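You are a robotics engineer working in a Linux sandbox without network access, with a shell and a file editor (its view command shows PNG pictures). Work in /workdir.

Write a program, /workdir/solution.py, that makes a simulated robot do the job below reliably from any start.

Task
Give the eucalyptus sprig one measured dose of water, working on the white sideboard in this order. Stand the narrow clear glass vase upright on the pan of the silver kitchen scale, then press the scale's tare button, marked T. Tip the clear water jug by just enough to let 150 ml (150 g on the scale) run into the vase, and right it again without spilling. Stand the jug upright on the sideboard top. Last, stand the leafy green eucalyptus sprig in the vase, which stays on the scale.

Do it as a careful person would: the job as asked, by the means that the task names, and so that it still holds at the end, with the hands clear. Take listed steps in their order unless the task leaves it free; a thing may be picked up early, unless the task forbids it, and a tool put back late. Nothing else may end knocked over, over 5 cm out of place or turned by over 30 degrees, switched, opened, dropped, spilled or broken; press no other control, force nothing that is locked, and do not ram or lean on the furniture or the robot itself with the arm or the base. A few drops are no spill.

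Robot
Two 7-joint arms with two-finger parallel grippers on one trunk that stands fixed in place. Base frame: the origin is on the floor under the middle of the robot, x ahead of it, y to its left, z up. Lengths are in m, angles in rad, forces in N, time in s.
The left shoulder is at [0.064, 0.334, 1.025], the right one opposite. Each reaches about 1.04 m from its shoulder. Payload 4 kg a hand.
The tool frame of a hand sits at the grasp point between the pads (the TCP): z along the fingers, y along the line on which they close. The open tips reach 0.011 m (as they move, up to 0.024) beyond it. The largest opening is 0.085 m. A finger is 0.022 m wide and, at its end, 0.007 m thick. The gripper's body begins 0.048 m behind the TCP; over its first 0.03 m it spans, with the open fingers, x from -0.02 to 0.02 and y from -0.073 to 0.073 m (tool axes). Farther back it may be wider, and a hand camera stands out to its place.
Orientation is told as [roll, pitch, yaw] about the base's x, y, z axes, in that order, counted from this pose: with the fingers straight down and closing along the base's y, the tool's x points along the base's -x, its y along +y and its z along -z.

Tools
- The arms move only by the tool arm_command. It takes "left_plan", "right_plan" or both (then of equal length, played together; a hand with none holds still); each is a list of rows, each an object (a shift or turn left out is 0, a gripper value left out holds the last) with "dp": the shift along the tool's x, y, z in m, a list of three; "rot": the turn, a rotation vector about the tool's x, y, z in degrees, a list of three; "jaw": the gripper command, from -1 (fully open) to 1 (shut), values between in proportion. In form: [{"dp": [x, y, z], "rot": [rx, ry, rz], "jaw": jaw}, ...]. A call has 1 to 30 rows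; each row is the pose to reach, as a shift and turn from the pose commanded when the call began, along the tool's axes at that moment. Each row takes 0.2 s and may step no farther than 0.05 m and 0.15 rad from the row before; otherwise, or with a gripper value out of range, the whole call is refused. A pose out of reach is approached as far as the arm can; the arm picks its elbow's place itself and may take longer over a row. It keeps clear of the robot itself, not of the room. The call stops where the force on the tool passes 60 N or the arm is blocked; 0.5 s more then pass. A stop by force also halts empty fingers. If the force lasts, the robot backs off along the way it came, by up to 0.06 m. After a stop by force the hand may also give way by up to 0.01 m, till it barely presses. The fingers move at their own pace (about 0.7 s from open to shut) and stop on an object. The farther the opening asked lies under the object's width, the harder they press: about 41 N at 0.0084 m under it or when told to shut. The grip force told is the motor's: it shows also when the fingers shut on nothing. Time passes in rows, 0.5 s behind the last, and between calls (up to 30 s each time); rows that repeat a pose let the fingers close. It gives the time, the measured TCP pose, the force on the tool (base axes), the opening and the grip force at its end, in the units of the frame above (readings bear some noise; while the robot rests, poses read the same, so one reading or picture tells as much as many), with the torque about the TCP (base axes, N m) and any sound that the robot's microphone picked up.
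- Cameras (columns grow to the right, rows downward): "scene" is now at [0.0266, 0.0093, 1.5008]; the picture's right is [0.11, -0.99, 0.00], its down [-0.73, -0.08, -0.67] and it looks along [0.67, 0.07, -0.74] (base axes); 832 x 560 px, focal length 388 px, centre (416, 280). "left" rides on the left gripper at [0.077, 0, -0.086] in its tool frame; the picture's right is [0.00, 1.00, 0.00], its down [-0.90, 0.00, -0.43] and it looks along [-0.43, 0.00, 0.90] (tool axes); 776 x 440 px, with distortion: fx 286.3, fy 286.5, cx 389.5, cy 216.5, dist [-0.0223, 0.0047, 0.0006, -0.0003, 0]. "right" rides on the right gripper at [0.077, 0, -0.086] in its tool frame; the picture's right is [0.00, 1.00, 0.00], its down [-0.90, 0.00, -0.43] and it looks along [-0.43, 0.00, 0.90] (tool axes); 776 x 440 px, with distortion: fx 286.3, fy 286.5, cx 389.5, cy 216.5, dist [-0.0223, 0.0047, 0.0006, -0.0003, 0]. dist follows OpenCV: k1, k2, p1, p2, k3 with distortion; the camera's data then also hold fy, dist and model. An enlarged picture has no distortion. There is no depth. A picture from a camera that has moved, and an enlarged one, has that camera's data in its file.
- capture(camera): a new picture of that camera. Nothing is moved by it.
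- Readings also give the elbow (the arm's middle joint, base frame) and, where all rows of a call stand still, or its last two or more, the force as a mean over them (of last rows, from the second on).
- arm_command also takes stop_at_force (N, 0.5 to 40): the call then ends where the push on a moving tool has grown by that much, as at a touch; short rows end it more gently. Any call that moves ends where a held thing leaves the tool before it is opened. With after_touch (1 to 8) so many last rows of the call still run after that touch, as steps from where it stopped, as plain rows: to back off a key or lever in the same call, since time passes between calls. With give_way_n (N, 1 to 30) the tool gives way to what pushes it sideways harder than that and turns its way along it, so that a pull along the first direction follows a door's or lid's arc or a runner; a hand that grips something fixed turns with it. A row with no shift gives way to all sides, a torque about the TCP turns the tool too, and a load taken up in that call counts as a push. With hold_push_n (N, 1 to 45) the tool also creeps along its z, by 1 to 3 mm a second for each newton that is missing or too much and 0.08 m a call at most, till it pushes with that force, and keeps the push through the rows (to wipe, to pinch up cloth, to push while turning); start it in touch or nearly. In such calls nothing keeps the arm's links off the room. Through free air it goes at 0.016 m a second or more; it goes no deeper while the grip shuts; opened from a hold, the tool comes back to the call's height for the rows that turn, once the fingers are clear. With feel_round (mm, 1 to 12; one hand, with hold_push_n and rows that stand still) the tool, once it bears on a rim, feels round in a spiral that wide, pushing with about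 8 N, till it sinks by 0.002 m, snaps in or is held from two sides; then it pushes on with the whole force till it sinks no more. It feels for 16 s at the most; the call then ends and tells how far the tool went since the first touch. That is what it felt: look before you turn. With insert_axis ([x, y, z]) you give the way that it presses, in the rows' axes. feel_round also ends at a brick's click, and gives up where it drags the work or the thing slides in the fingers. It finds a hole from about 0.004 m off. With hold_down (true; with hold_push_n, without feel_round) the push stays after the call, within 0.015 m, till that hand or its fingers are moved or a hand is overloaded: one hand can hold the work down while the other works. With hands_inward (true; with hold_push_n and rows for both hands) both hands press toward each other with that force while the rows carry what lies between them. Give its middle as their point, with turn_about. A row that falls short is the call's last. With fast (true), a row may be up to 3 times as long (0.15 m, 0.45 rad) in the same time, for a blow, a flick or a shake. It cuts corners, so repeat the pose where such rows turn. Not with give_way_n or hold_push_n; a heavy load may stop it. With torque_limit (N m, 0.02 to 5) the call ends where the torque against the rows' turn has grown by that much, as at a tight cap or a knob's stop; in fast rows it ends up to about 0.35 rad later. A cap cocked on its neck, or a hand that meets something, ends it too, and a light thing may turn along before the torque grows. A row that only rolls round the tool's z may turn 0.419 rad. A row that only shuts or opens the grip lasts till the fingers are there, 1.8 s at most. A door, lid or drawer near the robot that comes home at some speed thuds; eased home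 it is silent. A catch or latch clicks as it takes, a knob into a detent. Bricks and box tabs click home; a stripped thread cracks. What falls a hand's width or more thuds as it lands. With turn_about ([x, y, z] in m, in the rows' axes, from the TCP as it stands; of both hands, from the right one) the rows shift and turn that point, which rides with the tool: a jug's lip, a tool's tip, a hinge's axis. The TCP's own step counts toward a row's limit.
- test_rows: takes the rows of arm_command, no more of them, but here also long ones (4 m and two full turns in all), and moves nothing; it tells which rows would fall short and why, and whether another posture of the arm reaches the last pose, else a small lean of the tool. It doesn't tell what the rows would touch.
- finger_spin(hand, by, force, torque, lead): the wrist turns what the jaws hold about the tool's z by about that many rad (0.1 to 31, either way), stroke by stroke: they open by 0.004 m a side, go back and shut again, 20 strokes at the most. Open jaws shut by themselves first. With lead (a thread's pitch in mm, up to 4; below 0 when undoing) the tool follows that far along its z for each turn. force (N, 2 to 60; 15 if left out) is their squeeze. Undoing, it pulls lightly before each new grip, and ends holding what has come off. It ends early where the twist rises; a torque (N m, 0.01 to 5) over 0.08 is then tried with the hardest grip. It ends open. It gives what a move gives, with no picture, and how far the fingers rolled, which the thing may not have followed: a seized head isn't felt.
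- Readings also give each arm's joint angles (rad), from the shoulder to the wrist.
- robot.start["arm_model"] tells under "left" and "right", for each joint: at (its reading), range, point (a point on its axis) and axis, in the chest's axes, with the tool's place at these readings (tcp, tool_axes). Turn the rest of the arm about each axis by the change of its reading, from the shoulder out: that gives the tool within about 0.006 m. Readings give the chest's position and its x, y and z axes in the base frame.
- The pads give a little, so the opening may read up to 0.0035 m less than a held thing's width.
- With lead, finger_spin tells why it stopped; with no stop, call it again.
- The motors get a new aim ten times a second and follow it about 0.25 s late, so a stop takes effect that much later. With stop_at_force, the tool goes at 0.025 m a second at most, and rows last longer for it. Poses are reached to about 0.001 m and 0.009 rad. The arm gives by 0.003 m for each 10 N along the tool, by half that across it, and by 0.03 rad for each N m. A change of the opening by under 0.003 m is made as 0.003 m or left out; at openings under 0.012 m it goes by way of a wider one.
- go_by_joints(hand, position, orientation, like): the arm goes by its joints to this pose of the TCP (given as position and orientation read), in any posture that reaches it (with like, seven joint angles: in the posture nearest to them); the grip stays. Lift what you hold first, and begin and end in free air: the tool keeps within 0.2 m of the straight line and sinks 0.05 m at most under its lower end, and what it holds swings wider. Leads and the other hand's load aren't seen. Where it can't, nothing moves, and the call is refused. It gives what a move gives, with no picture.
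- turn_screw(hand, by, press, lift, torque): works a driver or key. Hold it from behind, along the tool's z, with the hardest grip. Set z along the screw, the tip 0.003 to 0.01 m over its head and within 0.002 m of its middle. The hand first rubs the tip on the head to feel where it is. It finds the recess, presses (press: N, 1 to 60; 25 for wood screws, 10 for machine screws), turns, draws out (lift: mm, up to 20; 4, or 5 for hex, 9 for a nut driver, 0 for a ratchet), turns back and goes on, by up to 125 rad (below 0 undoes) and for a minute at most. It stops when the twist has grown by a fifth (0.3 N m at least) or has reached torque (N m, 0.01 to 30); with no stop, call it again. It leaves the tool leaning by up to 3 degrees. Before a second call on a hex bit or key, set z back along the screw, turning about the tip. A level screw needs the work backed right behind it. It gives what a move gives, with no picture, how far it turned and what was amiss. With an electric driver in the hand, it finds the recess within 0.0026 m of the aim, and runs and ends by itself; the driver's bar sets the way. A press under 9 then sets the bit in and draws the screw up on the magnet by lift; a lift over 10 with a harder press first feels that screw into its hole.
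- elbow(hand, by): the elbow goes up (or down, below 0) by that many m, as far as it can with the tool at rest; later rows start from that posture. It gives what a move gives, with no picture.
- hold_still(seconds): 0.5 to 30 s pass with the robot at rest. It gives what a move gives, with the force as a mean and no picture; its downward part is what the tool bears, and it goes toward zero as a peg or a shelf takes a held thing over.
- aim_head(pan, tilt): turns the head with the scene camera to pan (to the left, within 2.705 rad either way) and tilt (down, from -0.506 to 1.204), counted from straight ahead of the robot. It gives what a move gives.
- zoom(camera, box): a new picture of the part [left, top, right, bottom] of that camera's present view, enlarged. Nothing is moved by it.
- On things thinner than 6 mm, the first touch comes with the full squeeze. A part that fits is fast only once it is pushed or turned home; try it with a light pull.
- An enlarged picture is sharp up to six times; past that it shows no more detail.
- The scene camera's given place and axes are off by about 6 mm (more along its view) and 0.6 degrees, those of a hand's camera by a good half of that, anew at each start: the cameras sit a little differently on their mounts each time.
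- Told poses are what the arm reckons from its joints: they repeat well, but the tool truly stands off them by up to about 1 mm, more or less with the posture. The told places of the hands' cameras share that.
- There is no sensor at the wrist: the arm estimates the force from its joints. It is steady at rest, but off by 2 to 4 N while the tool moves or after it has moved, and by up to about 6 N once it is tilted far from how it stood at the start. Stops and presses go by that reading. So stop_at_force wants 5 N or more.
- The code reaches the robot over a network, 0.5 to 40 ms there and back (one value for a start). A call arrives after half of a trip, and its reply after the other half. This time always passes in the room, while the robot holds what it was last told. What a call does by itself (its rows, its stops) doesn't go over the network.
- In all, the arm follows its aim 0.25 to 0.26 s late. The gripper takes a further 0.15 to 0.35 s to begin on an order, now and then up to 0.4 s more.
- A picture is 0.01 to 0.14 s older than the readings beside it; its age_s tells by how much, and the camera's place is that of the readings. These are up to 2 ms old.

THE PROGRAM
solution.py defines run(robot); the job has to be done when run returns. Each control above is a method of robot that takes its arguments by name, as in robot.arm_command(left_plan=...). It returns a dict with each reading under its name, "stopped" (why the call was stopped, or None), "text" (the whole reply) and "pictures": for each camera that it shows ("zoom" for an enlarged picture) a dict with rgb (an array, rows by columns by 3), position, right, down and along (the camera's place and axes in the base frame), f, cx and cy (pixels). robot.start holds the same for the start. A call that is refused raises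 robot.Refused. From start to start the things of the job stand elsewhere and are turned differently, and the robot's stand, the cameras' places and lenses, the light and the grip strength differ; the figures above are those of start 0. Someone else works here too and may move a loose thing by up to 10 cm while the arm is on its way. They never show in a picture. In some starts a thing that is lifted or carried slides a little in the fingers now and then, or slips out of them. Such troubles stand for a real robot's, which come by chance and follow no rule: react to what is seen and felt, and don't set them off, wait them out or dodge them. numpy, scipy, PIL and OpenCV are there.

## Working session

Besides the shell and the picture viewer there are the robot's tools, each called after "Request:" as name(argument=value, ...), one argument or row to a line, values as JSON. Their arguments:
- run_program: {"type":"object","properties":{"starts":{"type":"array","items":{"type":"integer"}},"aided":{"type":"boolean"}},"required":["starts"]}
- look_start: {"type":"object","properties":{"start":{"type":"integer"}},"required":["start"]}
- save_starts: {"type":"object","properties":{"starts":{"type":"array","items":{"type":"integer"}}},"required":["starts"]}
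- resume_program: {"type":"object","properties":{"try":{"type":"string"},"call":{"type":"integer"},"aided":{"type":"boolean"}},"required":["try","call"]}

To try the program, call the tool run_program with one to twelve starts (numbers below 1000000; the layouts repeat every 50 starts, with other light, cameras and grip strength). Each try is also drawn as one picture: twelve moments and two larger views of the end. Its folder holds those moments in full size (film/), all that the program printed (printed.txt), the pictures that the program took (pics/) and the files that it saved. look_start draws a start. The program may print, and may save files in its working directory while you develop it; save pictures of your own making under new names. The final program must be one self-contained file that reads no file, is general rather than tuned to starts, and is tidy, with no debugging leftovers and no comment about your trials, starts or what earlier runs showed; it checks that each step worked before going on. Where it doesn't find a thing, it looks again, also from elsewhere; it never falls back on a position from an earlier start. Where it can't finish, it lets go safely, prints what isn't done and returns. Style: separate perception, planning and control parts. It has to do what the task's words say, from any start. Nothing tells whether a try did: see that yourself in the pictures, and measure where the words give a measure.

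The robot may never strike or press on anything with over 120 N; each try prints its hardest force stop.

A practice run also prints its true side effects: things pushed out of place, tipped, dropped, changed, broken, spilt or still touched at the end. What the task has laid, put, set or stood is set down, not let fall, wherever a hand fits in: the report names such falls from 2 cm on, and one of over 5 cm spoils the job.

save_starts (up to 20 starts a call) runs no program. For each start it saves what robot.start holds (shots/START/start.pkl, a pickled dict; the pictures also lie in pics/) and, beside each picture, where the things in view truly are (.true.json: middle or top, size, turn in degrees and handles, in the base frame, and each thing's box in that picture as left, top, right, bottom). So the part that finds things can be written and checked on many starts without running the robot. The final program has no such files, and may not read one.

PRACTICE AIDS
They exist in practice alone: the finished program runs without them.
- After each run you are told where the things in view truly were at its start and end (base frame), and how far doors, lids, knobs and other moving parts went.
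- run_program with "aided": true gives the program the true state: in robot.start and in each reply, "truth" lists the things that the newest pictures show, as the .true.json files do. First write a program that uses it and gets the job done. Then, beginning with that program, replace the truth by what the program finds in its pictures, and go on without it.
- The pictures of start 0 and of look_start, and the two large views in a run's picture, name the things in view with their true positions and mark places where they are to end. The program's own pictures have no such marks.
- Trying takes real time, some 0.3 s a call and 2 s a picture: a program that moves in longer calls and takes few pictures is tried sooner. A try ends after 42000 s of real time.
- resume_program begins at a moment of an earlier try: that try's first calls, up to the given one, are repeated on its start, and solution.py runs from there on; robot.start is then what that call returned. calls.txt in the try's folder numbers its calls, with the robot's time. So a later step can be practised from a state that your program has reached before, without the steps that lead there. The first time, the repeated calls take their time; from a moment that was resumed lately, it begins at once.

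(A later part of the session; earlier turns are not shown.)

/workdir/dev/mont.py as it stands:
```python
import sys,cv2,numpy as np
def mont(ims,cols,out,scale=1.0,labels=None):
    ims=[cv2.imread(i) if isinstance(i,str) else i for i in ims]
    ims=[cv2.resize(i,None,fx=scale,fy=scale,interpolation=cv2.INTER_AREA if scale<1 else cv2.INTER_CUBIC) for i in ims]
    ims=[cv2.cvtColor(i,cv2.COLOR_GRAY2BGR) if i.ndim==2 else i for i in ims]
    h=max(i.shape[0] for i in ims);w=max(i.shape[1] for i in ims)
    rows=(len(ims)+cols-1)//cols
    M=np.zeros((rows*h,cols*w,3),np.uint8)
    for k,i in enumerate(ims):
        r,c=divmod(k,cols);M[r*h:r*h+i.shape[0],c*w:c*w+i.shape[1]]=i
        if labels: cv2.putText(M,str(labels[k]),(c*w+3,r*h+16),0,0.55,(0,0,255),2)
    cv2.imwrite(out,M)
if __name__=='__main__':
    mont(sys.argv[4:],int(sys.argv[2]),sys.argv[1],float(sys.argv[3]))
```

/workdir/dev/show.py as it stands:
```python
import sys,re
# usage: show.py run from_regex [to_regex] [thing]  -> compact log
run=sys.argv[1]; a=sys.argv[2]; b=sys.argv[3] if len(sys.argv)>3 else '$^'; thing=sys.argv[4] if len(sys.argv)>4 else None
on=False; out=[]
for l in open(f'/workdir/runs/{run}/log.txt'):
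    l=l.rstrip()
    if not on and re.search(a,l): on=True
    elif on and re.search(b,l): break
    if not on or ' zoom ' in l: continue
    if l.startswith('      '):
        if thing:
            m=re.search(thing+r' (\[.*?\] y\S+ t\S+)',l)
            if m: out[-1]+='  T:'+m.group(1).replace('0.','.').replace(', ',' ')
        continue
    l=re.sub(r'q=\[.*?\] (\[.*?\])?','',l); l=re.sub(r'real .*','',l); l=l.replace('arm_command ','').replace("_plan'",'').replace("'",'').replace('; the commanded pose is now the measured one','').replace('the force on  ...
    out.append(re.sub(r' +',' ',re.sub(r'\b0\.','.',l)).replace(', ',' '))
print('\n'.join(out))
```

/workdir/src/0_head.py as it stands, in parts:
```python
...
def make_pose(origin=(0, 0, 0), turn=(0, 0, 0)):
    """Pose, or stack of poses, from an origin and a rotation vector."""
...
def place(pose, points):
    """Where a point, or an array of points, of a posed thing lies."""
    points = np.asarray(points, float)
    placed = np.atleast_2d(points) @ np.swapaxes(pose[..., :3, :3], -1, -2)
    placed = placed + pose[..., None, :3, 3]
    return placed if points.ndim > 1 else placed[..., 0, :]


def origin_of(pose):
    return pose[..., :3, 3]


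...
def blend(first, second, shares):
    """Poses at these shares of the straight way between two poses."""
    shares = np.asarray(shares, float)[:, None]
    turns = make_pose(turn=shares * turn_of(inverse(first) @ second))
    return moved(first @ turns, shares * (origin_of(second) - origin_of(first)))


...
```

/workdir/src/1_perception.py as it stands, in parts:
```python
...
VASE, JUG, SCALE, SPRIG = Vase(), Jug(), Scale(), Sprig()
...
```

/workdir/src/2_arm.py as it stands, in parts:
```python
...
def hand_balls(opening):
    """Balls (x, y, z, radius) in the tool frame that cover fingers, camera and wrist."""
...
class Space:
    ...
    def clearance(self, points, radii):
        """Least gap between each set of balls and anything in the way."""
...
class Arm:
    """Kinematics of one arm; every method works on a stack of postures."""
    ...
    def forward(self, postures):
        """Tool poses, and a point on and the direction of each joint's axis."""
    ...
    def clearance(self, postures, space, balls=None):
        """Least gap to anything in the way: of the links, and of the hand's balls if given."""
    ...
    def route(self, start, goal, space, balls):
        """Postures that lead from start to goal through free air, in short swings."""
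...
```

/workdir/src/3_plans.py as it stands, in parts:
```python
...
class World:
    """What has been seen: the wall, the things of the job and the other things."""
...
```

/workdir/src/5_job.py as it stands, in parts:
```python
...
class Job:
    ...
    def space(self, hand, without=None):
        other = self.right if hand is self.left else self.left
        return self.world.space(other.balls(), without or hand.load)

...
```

```bash
cd /workdir && python3 dev/show.py 025_start6 '## stand_jug' '## look_round' jug | head -80; ls runs/025_start6 runs/025_start6/film
```

```text
## stand_jug call 286
 > held jug [803 195 1021] y107 t74.6 r=.67 lip-mouth [-3. 12. 19.] tip 74.6 inhand [ 4. -9. -.] [-3.7 -2. -3.4]
288 t=210.7 {left: 13} p=[.8095 .1514 1.1058] w=.0147 g=33.8 F=[1.0 .0 -13.4]   T:[.822 .128 1.024] y104.0 t51
 > held jug [811 195 942] y103 t51.1 r=.73 lip-mouth [-7. 27. 29.] tip 51.1 inhand [ 4. -13. -.] [-4. -3.3 -4.2]
290 t=213.1 {left: 9} p=[.7948 .1909 1.0862] w=.0147 g=33.2 F=[.5 -1.1 -12.5]   T:[.813 .148 1.014] y105.0 t35
 > held jug [811 193 917] y103 t35.3 r=.74 lip-mouth [-14. 54. 55.] tip 35.3 inhand [ 4. -17. -2.] [-4.5 -3.3 -5.5]
292 t=215.9 {left: 10} p=[.7867 .2066 1.0535] w=.0155 g=33.4 F=[1.8 -.1 -13.1]   T:[.812 .149 .995] y107.0 t21
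 > held jug [815 168 892] y106 t21.0 r=.71 lip-mouth [-16. 68. 68.] tip 21.0 inhand [ 4. -16. 1.] [-4.9 -6.4 -4.4]
294 t=219.4 {left: 11} p=[.7886 .2052 1.0136] w=.0168 g=33.7 F=[.2 -.1 -11.3]   T:[.819 .134 .976] y107.0 t4
 > held jug [830 124 872] y106 t4.4 r=.62 lip-mouth [-17. 77. 79.] tip 4.3 inhand [ 4. -16. 2.] [ -5.8 -10.5 -2.9]
 > glance sprig scene .02 [886 440 827] y5 t0.0 r=.55
 > plan ([down clear] .8 [.97 1.0 .83 1.73 -.98 -.62 -.08])
297 t=221.7 {left: 6} p=[.7433 .2411 1.0054] w=.0173 g=33.6 F=[1.3 .9 -13.7]   T:[.783 .173 .972] y115.0 t1
 > held jug [796 157 870] y113 t1.3 r=.59 lip-mouth [-44. 124. 80.] tip 1.3 inhand [ 3. -16. 3.] [ -6.2 -11.8 -2.5]
299 t=223.6 {left: 7} p=[.743 .2413 .9684] w=.0175 g=34.1 F=[1.4 .4 -13.2]   T:[.783 .172 .936] y115.0 t1
300 t=225.9 {left: 19 stop_at_force: 5.5} p=[.7429 .2414 .9575] w=.0175 g=33.8 F=[1.5 -.2 -9.3] stopped in row 9 (left hand): touch; the commanded pose now lies on the rows line as far along as the tool got   T:[.783 .172 .925] y115.0 t1
301 t=227.2 {left: 15 stop_at_force: 5.5} p=[.7424 .2416 .9573] w=.0175 g=33.8 F=[.5 1.0 -8.7] stopped in row 4 (left hand): touch; the commanded pose now lies on the rows line as far along as the tool got   T:[.783 .173 .925] y115.0 t1
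302 t=229.2 {left: 7} p=[.743 .2412 .9579] w=.0152 g=34.4 F=[-.7 1.6 -6.0]   T:[.782 .172 .926] y114.0 t1
303 t=232.1 {left: 1} p=[.7424 .2419 .9556] w=.0428 g=.1 F=[.8 1.0 -3.4]   T:[.783 .172 .925] y114.0 t0
304 t=235.4 {left: 14} p=[.659 .2066 1.0823] w=.0428 g=.0 F=[2.7 -.2 -1.5]   T:[.783 .172 .925] y114.0 t0
 > glance jug left .03 [791 151 820] y117 t0.0 r=.72
 > glance jug left .03 [790 150 820] y117 t0.0 r=.72
## stand_sprig call 306
## watch call 306
307 t=236.2 {right: 1} p=[.7001 -.1936 1.1079] w=.0853 g=.0 F=[-1.7 1.2 3.8]   T:[.783 .172 .925] y114.0 t0
 > plan ([watch] .0 [-.83 1.03 -1.39 1.44 .01 .59 1.12])
 > glance scale right .03 [881 -28 838] y0 t0.0 r=.55
 > glance vase right .03 [865 -27 838] y0 t0.0 r=.57
310 t=237.7 hold_still {seconds: .8} p=[.6591 .207 1.0821] w=.0428 g=.1 F=[2.7 -.2 -1.5]   T:[.783 .172 .925] y114.0 t0
 > weight 151 t=237.7
312 t=239.1 hold_still {seconds: .8} p=[.6591 .2069 1.082] w=.0428 g=.0 F=[2.6 -.3 -1.4]   T:[.783 .172 .925] y114.0 t0
 > weight 151 t=239.1
314 t=240.4 {left: 1} p=[.6591 .207 1.0821] w=.0635 g=.1 F=[2.0 -.5 -1.5]   T:[.783 .172 .925] y114.0 t0
 > plan ([grip lifted] 2.8 [.24 1.02 1.14 .94 -1.11 1.19 .52])
315 t=245.7 go_by_joints {hand: left} p=[.8141 .433 .9636] w=.064 g=.0 F=[2.2 -.7 -2.7]   T:[.823 .295 .871] y-177.0 t94
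316 t=246.7 hold_still {seconds: .5} p=[.8142 .433 .9631] w=.0635 g=.1 F=[2.0 -1.2 -2.5] [heard: thud thud]   T:[.81 .295 .867] y-177.0 t94
 > glance sprig left .03 None r=.16
 > glance sprig left .14 None r=.23
 > glance sprig scene .03 None r=.14
 > glance sprig scene .14 None r=.20
 > glance sprig right .03 None r=.13
 > glance sprig right .14 None r=.23
!! stand_sprig: Trouble(the sprig is not to be seen where it was)
runs/025_start6:
calls.txt
film
film.png
log.txt
m003.pkl
m010.pkl
m011.pkl
m012.pkl
m013.pkl
m014.pkl
m015.pkl
m016.pkl
m017.pkl
m018.pkl
m019.pkl
m020.pkl
m021.pkl
m022.pkl
m023.pkl
m024.pkl
m025.pkl
m026.pkl
m027.pkl
m028.pkl
m033.pkl
m034.pkl
m036.pkl
m040.pkl
m046.pkl
m047.pkl
m048.pkl
m052.pkl
m054.pkl
m059.pkl
m061.pkl
m066.pkl
m070.pkl
m071.pkl
m073.pkl
m079.pkl
m080.pkl
m081.pkl
m086.pkl
m087.pkl
m088.pkl
m090.pkl
m092.pkl
m096.pkl
m098.pkl
m102.pkl
m104.pkl
m105.pkl
m107.pkl
m109.pkl
m111.pkl
m113.pkl
m115.pkl
m116.pkl
m118.pkl
m119.pkl
m121.pkl
m122.pkl
m124.pkl
m125.pkl
m127.pkl
m128.pkl
m130.pkl
m131.pkl
m133.pkl
m134.pkl
m136.pkl
m137.pkl
m139.pkl
m140.pkl
m142.pkl
m143.pkl
m145.pkl
m146.pkl
m148.pkl
m149.pkl
m151.pkl
m152.pkl
m154.pkl
m155.pkl
m157.pkl
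m158.pkl
m160.pkl
m161.pkl
m163.pkl
m164.pkl
m166.pkl
m167.pkl
m169.pkl
m170.pkl
m172.pkl
m173.pkl
m175.pkl
m176.pkl
m178.pkl
m179.pkl
m181.pkl
m182.pkl
m184.pkl
m185.pkl
m187.pkl
m188.pkl
m190.pkl
m191.pkl
m193.pkl
m194.pkl
m196.pkl
m197.pkl
m199.pkl
m200.pkl
m202.pkl
m203.pkl
m205.pkl
m206.pkl
m208.pkl
m209.pkl
m211.pkl
m212.pkl
m214.pkl
m215.pkl
m217.pkl
m218.pkl
m220.pkl
m221.pkl
m223.pkl
m224.pkl
m226.pkl
m227.pkl
m229.pkl
m230.pkl
m232.pkl
m234.pkl
m236.pkl
m237.pkl
m239.pkl
m242.pkl
m244.pkl
m245.pkl
m246.pkl
m248.pkl
m249.pkl
m251.pkl
m252.pkl
m254.pkl
m255.pkl
m257.pkl
m258.pkl
m260.pkl
m261.pkl
m263.pkl
m264.pkl
m266.pkl
m267.pkl
m269.pkl
m270.pkl
m272.pkl
m273.pkl
m275.pkl
m277.pkl
m279.pkl
m280.pkl
m282.pkl
m285.pkl
m287.pkl
m288.pkl
m290.pkl
m292.pkl
m294.pkl
m296.pkl
m297.pkl
m299.pkl
m306.pkl
m307.pkl
m309.pkl
m310.pkl
m312.pkl
m314.pkl
m318.pkl
m319.pkl
m320.pkl
m321.pkl
m322.pkl
m323.pkl
m331.pkl
m332.pkl
m333.pkl
m334.pkl
m335.pkl
m336.pkl
m337.pkl
m338.pkl
m339.pkl
m340.pkl
m341.pkl
m342.pkl
m343.pkl
m344.pkl
m345.pkl
m346.pkl
m349.pkl
m350.pkl
m351.pkl
m352.pkl
m353.pkl
m354.pkl
m355.pkl
m356.pkl
m357.pkl
m358.pkl
m359.pkl
m360.pkl
m361.pkl
m362.pkl
m363.pkl
m364.pkl
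m367.pkl
m368.pkl
m369.pkl
m370.pkl
m371.pkl
m372.pkl
m373.pkl
m374.pkl
m375.pkl
m376.pkl
m377.pkl
m378.pkl
m379.pkl
m380.pkl
m381.pkl
m382.pkl
m385.pkl
m386.pkl
m387.pkl
m388.pkl
m389.pkl
m390.pkl
m391.pkl
m392.pkl
m393.pkl
m394.pkl
m395.pkl
m396.pkl
m397.pkl
m398.pkl
m399.pkl
m400.pkl
pics
printed.txt
solution.py

runs/025_start6/film:
00_0s.png
01_19s.png
02_38s.png
03_56s.png
04_74s.png
05_95s.png
06_121s.png
07_143s.png
08_169s.png
09_198s.png
10_235s.png
11_275s.png
```

```bash
cd /workdir && grep -nE '^(304|314|315|316) ' runs/025_start6/log.txt | cut -c1-900; grep -nE '^ *(314|315|316)\b' runs/025_start6/calls.txt | cut -c1-600; cat dev/build.sh; cat dev/xbuild.sh; cat dev/resume.py; ls dev
```

```text
684:304 t=235.4 arm_command {'left_plan': 14} p=[0.659, 0.2066, 1.0823] q=[1.35, 0.7, 1.1, 1.98, -1.4, -0.42, 0.53]  w=0.0428 g=0.0 F=[2.7, -0.2, -1.5]   real 2.3
707:314 t=240.4 arm_command {'left_plan': 1} p=[0.6591, 0.207, 1.0821] q=[1.35, 0.69, 1.1, 1.98, -1.4, -0.42, 0.52]  w=0.0635 g=0.1 F=[2.0, -0.5, -1.5]   real 1.0
710:315 t=245.7 go_by_joints {'hand': 'left'} p=[0.8141, 0.433, 0.9636] q=[0.23, 1.0, 1.06, 0.94, -1.04, 1.15, 0.51] [0.24, 1.02, 1.14, 0.94, -1.11, 1.19, 0.52] w=0.064 g=0.0 F=[2.2, -0.7, -2.7]   real 31.0
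712:316 t=246.7 hold_still {'seconds': 0.5} p=[0.8142, 0.433, 0.9631] q=[0.23, 1.0, 1.06, 0.94, -1.04, 1.15, 0.51]  w=0.0635 g=0.1 F=[2.0, -1.2, -2.5] ['heard: thud, thud']  real 43.7
314:314 240.4 s arm_command
315:315 245.7 s go_by_joints
316:316 246.7 s hold_still
cd /workdir; if [ "$1" = final ]; then cat src/[0-9]*.py | grep -v "self.rating = rating" > solution.py; else cat src/[0-9]*.py dev/wrap.py dev/trace.py > solution.py; fi; python3 -c "import runpy; runpy.run_path('solution.py')"; wc -l solution.py
cd /workdir; cat src/[0-9]*.py dev/wrap.py dev/resume.py $1 dev/trace.py > solution.py; python3 -c "import runpy; runpy.run_path('solution.py')"
# ---- dev only: build a Job at a resumed moment
def resumed(robot, wall):
    robot.start['pictures']={s:robot.capture(camera=s)['pictures'][s] for s in('left','right')}
    job=Job(robot); w=job.world; w.wall=wall; w.clutter=KDTree([[3,3,3.]])
    for sh in (VASE,JUG,SCALE,SPRIG):
        try: w.poses[sh]=true_pose(robot.truth,sh.name)
        except KeyError: print('no',sh.name)
    return job
base.py
build.sh
collect.py
data.py
edit.py
font.py
ik.py
mk_font.py
mont.py
rect.py
resume.py
show.py
sum.py
t1.py
t_find.py
t_plan.py
t_read.py
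t_w.py
tagged.py
trace.py
v
wrap.py
xbuild.sh
```

```bash
cd /workdir && cat dev/trace.py 2>/dev/null | head -150; cat dev/t_plan.py
```

```text
# ---- dev only
_run=run
def _f(p): return 'None' if p is None else f"{(origin_of(p)*1000).round().astype(int).tolist()} y{heading_of(p[:3,0]):.0f} t{tilt_of(p):.1f}"
def run(robot):
    robot=Rec(robot); W=lambda t:(robot.log.write(t+'\n'),robot.log.flush())
    def wrap(cls,name,before=None,after=None):
        f=getattr(cls,name)
        def g(self,*a,**k):
            if before: before(self,*a,**k)
            try: r=f(self,*a,**k)
            except Exception as e:
                if not hasattr(e,'seen'): W(f'!! {name}: {e!r}')
                e.seen=1; raise
            if after: after(r,self,*a,**k)
            return r
        setattr(cls,name,g)
    tag=lambda t:setattr(robot,'tag',t)
    for n in ('look_round stand_vase tare ready_jug turn_jug slide_jug lift_jug let_water_run pour stand_jug stand_sprig watch let_go').split():
        if hasattr(Job,n): wrap(Job,n,(lambda n:lambda s,*a,**k:W(f'## {n} call {robot.n}'))(n))
    wrap(Sight,'glance',lambda s,sh,c,r:tag(sh.name),lambda r,s,sh,c,re:W(f'  > glance {sh.name} {c.name} {re} {_f(r)} r={getattr(sh,"rating",0):.2f}'))
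    def cg(r,s,h):
        if r is None: return W(f'  > held {h.load.name} None r={getattr(h.load,"rating",0):.2f}')
        x=f' lip-mouth {((place(r,LIP)-s.world.mouth())*1000).round()} tip {tipping_of(r):.1f} inhand {(place(POURING_GRIP@h.grip,HANDLE)*1000-HANDLE*1000).round()} {turn_of(POURING_GRIP@h.grip).round(1)}' if h.load is JUG else f' end-mouth {((place(r,STEM[0])-s.world.mouth())*1000).round()} inhand {(origin_of(h.grip)*1000).round()} {(place(h.grip,STEM[0])*1000).round()}' if h.load is SPRIG else f' inhand {(origin_of(h.grip)*1000).round()}'
        W(f'  > held {h.load.name} {_f(r)} r={getattr(h.load,"rating",0):.2f}'+x)
    wrap(Sight,'check_grip',lambda s,h:tag('held'),cg)
    wrap(Sight,'weight',lambda s:tag('weight'),lambda r,s:W(f'  > weight {r} t={robot.st["time"]}'))
    wrap(Sight,'survey',lambda s,*a:tag('survey'),lambda r,s,*a:W(f'  > survey wall {s.world.wall:.3f} '+' '.join(str((c.correction*1000).round(1)) for c in (s.head,s.left,s.right))))
    wrap(Job,'best',None,lambda r,s,*a,**k:W(f'  > plan {r and (list(r.poses)[-2:],round(float(r.cost),1),r.posture.round(2).tolist())}'))
    wrap(Job,'tip_by',lambda s,a,sh=0:W(f'  > tip_by {a:.2f} {np.round(sh,3)}'))
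    _run(robot)
exec(open('/workdir/dev/data.py').read())
L,R=Arm(_st,'left'),Arm(_st,'right')
def world_of(s):
    T={}
    for f in glob.glob(f'/workdir/shots/{s}/**/*.true.json',recursive=True):
        j=json.load(open(f)); j=j if isinstance(j,list) else j.get('things',j)
        for t in j: T[t['name']]=t
    if len([n for n in ('glass vase','kitchen scale pan','water jug','eucalyptus sprig') if n in T])<4: return None
    sb=T['sideboard top']['top'] if 'sideboard top' in T else [.812,-.2,.82]
    P=np.vstack([filled(box(np.array([sb[0]-.01,sb[1]-.35,.97]),(.28,.4,.3)),.01),filled(box(np.array([sb[0]+.098,sb[1]+.01,.91]),(.06,.06,.15)),.01)])
    return World(sb[0]+.23,{sh:true_pose(T,sh.name) for sh in (VASE,JUG,SCALE,SPRIG)},KDTree(P))
for s in map(int,sys.argv[1:]):
    w=world_of(s)
    if w is None: print(s,'no truth'); continue
    t=time.time(); o=[f'{s} jug {w[JUG][:2,3].round(2)} {yaw_of(w[JUG]):.0f}']
    def ch(name,A,plans,now,without,op):
        p=A.choose(plans,now,w.space((),without),hand_balls(op)); o.append(f'{name}:'+('NONE' if p is None else f'{p.cost:.1f}')); return p
    p=ch('vase',R,vase_plans(w),REST,VASE,WIDE); w.poses[VASE]=make_pose(w.pan_spot())
    p=ch('tare',R,tare_plans(w),p.posture,None,0); p=ch('watch',R,watch_plans(w),p.posture,None,WIDE)
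    now=REST
    for i in range(7):
        p=L.choose(pour_plans(w,w[JUG]),now,w.space((),JUG),hand_balls(HANDLE_OPENING))
        if p: o.append(f'pour:{p.cost:.1f}'); break
        p=L.choose(slide_plans(w),now,w.space((),JUG),hand_balls(HANDLE_OPENING)) if w[JUG][0,3]>.83 else None
        if p: w.poses[JUG]=p['slid']@inverse(p['grip'])@w[JUG]; o.append(f'slide{w[JUG][:2,3].round(2)}')
        else:
            spot=np.minimum(origin_of(w[JUG]),(.8,9,9)); cs={y:L.choose(pour_plans(w,make_pose(spot,y*Z)),now,w.space((),JUG),hand_balls(HANDLE_OPENING)) for y in (70,85,100,115)}
            want=min(cs,key=lambda y:(cs[y].cost if cs[y] else 99)+abs(wrapped(y-yaw_of(w[JUG])))/60)
            p=L.choose(turn_plans(w,want),now,w.space((),JUG),hand_balls(RIM_OPENING))
            if not p: o.append('STUCK'); break
            w.poses[JUG]=p['turned']@inverse(p['grip'])@w[JUG]; o.append(f'turn{yaw_of(w[JUG]):.0f}')
        now=p.posture
    if p:
        q=ch('rest',L,jug_rest_plans(w,p['upright']),p.posture,JUG,HANDLE_OPENING)
        if q: w.poses[JUG]=q['down']@inverse(holding(np.eye(4),SAG)); o.append(f'{w[JUG][:2,3].round(2)} {yaw_of(w[JUG]):.0f}')
    p=ch('sprig',L,sprig_plans(w),now,None,SPRIG_OPENING)
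    if p: o.append('lean%.0f'%(180-tilt_of(p['grip']))); ch('insert',L,insert_plans(w,inverse(p['grip'])@w[SPRIG]),p.posture,None,SPRIG_OPENING)
    print(*o,f'{time.time()-t:.0f}s',flush=True)
```

```bash
cd /workdir && cat > /tmp/a.py <<'E'
exec(open('/workdir/dev/data.py').read())
L=Arm(_st,'left')
q0=np.array([1.35, 0.69, 1.1, 1.98, -1.4, -0.42, 0.52]); q1=np.array([0.24, 1.02, 1.14, 0.94, -1.11, 1.19, 0.52]); q2=np.array([0.23, 1.0, 1.06, 0.94, -1.04, 1.15, 0.51])
w=World(1.09,{JUG:make_pose((.79,.15,.82),117*Z),VASE:make_pose((.865,-.027,.838))})
sp=w.space(())
for goal in (q1,q2):
  Q=np.linspace(q0,goal,15); T,P,_=L.forward(Q)
  for q,t,p in zip(Q,T,P): print(origin_of(t).round(3),t[:3,2].round(2),'wrist',p[5].round(3),'elbow',p[3].round(2),L.clearance(q[None],sp,hand_balls(.064)).round(3))
  print()
print(L.route(q0,q1,sp,hand_balls(.064)))
T0,T1=L.forward(np.array([q0,q1]))[0]
b=hand_balls(.064)
for t in blend(T0,T1,np.linspace(0,1,12)): print(origin_of(t).round(3), sp.clearance(place(t,b[:,:3]),b[:,3]).round(3))
E
python3 /tmp/a.py; sed -n 708,712p runs/025_start6/log.txt | cut -c1-1200; cat dev/wrap.py
```

```text
[0.659 0.211 1.084] [ 0.89  0.37 -0.25] wrist [0.382 0.097 1.162] elbow [0.13 0.07 1.35] [-0.056]
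[0.69  0.21  1.078] [ 0.89  0.33 -0.3 ] wrist [0.413 0.107 1.17 ] elbow [0.15 0.07 1.34] [-0.035]
[0.719 0.212 1.073] [ 0.89  0.3  -0.34] wrist [0.443 0.119 1.177] elbow [0.17 0.07 1.33] [-0.013]
[0.746 0.216 1.067] [ 0.89  0.27 -0.38] wrist [0.472 0.134 1.184] elbow [0.2  0.07 1.33] [0.01]
[0.771 0.223 1.061] [ 0.88  0.23 -0.42] wrist [0.5   0.151 1.192] elbow [0.22 0.08 1.32] [0.019]
[0.793 0.233 1.055] [ 0.86  0.2  -0.47] wrist [0.526 0.171 1.199] elbow [0.25 0.08 1.31] [0.012]
[0.812 0.246 1.048] [ 0.84  0.17 -0.51] wrist [0.551 0.193 1.206] elbow [0.27 0.09 1.3 ] [0.007]
[0.827 0.262 1.039] [ 0.82  0.15 -0.56] wrist [0.574 0.217 1.212] elbow [0.29 0.11 1.3 ] [0.01]
[0.838 0.28  1.03 ] [ 0.78  0.12 -0.61] wrist [0.595 0.242 1.218] elbow [0.31 0.12 1.29] [0.018]
[0.845 0.301 1.02 ] [ 0.75  0.1  -0.66] wrist [0.614 0.269 1.224] elbow [0.33 0.14 1.28] [0.026]
[0.848 0.324 1.009] [ 0.7   0.09 -0.71] wrist [0.631 0.298 1.229] elbow [0.35 0.16 1.27] [0.043]
[0.846 0.35  0.998] [ 0.65  0.07 -0.76] wrist [0.646 0.327 1.233] elbow [0.37 0.18 1.27] [0.057]
[0.84  0.377 0.987] [ 0.58  0.06 -0.81] wrist [0.659 0.358 1.237] elbow [0.39 0.2  1.26] [0.072]
[0.83  0.406 0.975] [ 0.52  0.05 -0.85] wrist [0.67 0.39 1.24] elbow [0.4  0.23 1.25] [0.092]
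[0.814 0.436 0.964] [ 0.44  0.04 -0.9 ] wrist [0.678 0.423 1.242] elbow [0.41 0.25 1.24] [0.115]

[0.659 0.211 1.084] [ 0.89  0.37 -0.25] wrist [0.382 0.097 1.162] elbow [0.13 0.07 1.35] [-0.056]
[0.69  0.208 1.078] [ 0.9   0.33 -0.3 ] wrist [0.413 0.106 1.169] elbow [0.15 0.07 1.34] [-0.035]
[0.719 0.208 1.071] [ 0.89  0.29 -0.34] wrist [0.442 0.117 1.176] elbow [0.17 0.07 1.33] [-0.013]
[0.746 0.211 1.065] [ 0.89  0.26 -0.38] wrist [0.471 0.131 1.183] elbow [0.2  0.07 1.33] [0.011]
[0.771 0.217 1.058] [ 0.88  0.22 -0.43] wrist [0.499 0.148 1.19 ] elbow [0.22 0.08 1.32] [0.015]
[0.792 0.225 1.051] [ 0.86  0.19 -0.47] wrist [0.526 0.167 1.196] elbow [0.25 0.09 1.31] [0.007]
[0.811 0.237 1.042] [ 0.84  0.16 -0.52] wrist [0.551 0.188 1.202] elbow [0.27 0.1  1.31] [-0.001]
[0.826 0.253 1.033] [ 0.81  0.13 -0.57] wrist [0.574 0.211 1.209] elbow [0.29 0.11 1.3 ] [0.003]
[0.837 0.271 1.024] [ 0.78  0.11 -0.62] wrist [0.595 0.236 1.214] elbow [0.31 0.13 1.29] [0.006]
[0.844 0.292 1.014] [ 0.74  0.09 -0.67] wrist [0.615 0.263 1.219] elbow [0.33 0.14 1.29] [0.015]
[0.847 0.315 1.003] [ 0.69  0.08 -0.72] wrist [0.632 0.291 1.224] elbow [0.35 0.16 1.28] [0.033]
[0.846 0.342 0.992] [ 0.64  0.07 -0.76] wrist [0.648 0.321 1.229] elbow [0.37 0.18 1.27] [0.049]
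[0.841 0.37  0.981] [ 0.58  0.06 -0.81] wrist [0.661 0.352 1.232] elbow [0.38 0.21 1.26] [0.065]
[0.83  0.399 0.971] [ 0.51  0.05 -0.86] wrist [0.672 0.385 1.236] elbow [0.4  0.23 1.26] [0.086]
[0.816 0.43  0.961] [ 0.44  0.04 -0.9 ] wrist [0.68  0.418 1.238] elbow [0.41 0.26 1.25] [0.11]

[array([ 0.24,  1.02,  1.14,  0.94, -1.11,  1.19,  0.52])]
[0.659 0.211 1.084] 0.064
[0.673 0.231 1.073] 0.052
[0.687 0.252 1.062] 0.044
[0.701 0.272 1.051] 0.028
[0.715 0.293 1.04 ] 0.017
[0.729 0.313 1.03 ] 0.018
[0.744 0.334 1.019] 0.025
[0.758 0.354 1.008] 0.038
[0.772 0.375 0.997] 0.05
[0.786 0.395 0.986] 0.068
[0.8   0.415 0.975] 0.091
[0.814 0.436 0.964] 0.115
      vase [0.862, -0.03, 0.918] y154.0 t0 | jug [0.783, 0.172, 0.925] y114.0 t0 | sprig [0.799, 0.436, 0.828] y-6.0 t0
  > plan (['grip', 'lifted'], 2.8, [0.24, 1.02, 1.14, 0.94, -1.11, 1.19, 0.52])
315 t=245.7 go_by_joints {'hand': 'left'} p=[0.8141, 0.433, 0.9636] q=[0.23, 1.0, 1.06, 0.94, -1.04, 1.15, 0.51] [0.24, 1.02, 1.14, 0.94, -1.11, 1.19, 0.52] w=0.064 g=0.0 F=[2.2, -0.7, -2.7]   real 31.0
      vase [0.862, -0.03, 0.918] y154.0 t0 | jug [0.823, 0.295, 0.871] y-177.0 t94 | sprig [0.797, 0.477, 0.828] y9.0 t0
316 t=246.7 hold_still {'seconds': 0.5} p=[0.8142, 0.433, 0.9631] q=[0.23, 1.0, 1.06, 0.94, -1.04, 1.15, 0.51]  w=0.0635 g=0.1 F=[2.0, -1.2, -2.5] ['heard: thud, thud']  real 43.7
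# ---- dev only
import pickle as _pk, time as _tm, json as _js
class Rec:
    def __init__(s, robot):
        s._r=robot; s.start=dict(robot.start); s.Refused=robot.Refused; s.n=0; s.st=dict(robot.start); s.log=open('log.txt','w'); s.tag=''
        if 'arm_model' not in s.start: s.start['arm_model']=_pk.load(open('/workdir/shots/0/start.pkl','rb'))['arm_model']
        s.truth={}
    def __getattr__(s,name):
        def call(**kw):
            t=_tm.time()
            try: d=getattr(s._r,name)(**kw)
            except s.Refused as e:
                s.log.write(f'REFUSED {name} {e} {str(kw)[:300]}\n'); s.log.flush(); raise
            s.n+=1; s.st.update(d)
            for th in d.get('truth') or []: s.truth[th['name']]=th
            if d.get('pictures'):
                p=dict(list(d['pictures'].values())[0]); p.pop('rgb')
                _pk.dump({'pic':p,'camera':kw.get('camera'),'kind':name,'truth':dict(s.truth),'tag':s.tag,'st':{k:v for k,v in s.st.items() if k not in('pictures','text','truth','arm_model')}},open('m%03d.pkl'%(s.n+1),'wb'))
                s.log.write(f"{s.n} {name} {kw} {s.tag} real {_tm.time()-t:.1f}\n")
            else:
                h='right' if 'right_plan' in kw or kw.get('hand')=='right' else 'left'
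                o={k:(len(v) if k.endswith('plan') else v) for k,v in kw.items() if k not in('position','orientation','like')}
                like=np.round(kw['like'],2).tolist() if 'like' in kw else ''
                s.log.write(f"{s.n} t={d['time']} {name} {o} p={d[h+'_position']} q={np.round(d[h+'_joint angles'],2).tolist()} {like} w={d[h+'_gripper_width']} g={d[h+'_gripper_force']} F={d[h+'_force']} {[l for l in d['text'].split(chr(10)) if 'heard' in l] or ''} {d['stopped'] or ''} real {_tm.time()-t:.1f}\n")
                if s.truth: s.log.write('      '+' | '.join(f"{n.split()[-1]} {s.truth[n]['centre']} y{s.truth[n]['yaw']} t{s.truth[n]['tilt']}" for n in ('glass vase','water jug','eucalyptus sprig') if n in s.truth)+'\n')
            s.log.flush()
            return d
        return call
def true_pose(T,what):
    if what=='vase': t=T['glass vase']; return make_pose(np.array(t['centre'])-.08*Z)
    if what=='scale': t=T['kitchen scale pan']; return make_pose(t['top'],(t['yaw']+90)*Z)
    if what=='jug': t=T['water jug']; return make_pose(np.array(t['centre'])-.105*Z-.0235*toward(t['yaw']),t['yaw']*Z)
    if what=='sprig': t=T['eucalyptus sprig']; return make_pose(np.array(t['centre'])-.001*Z,t['yaw']*Z)@make_pose((.0624,.006,0),12*Z)@make_pose((.026,.002,0))
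```

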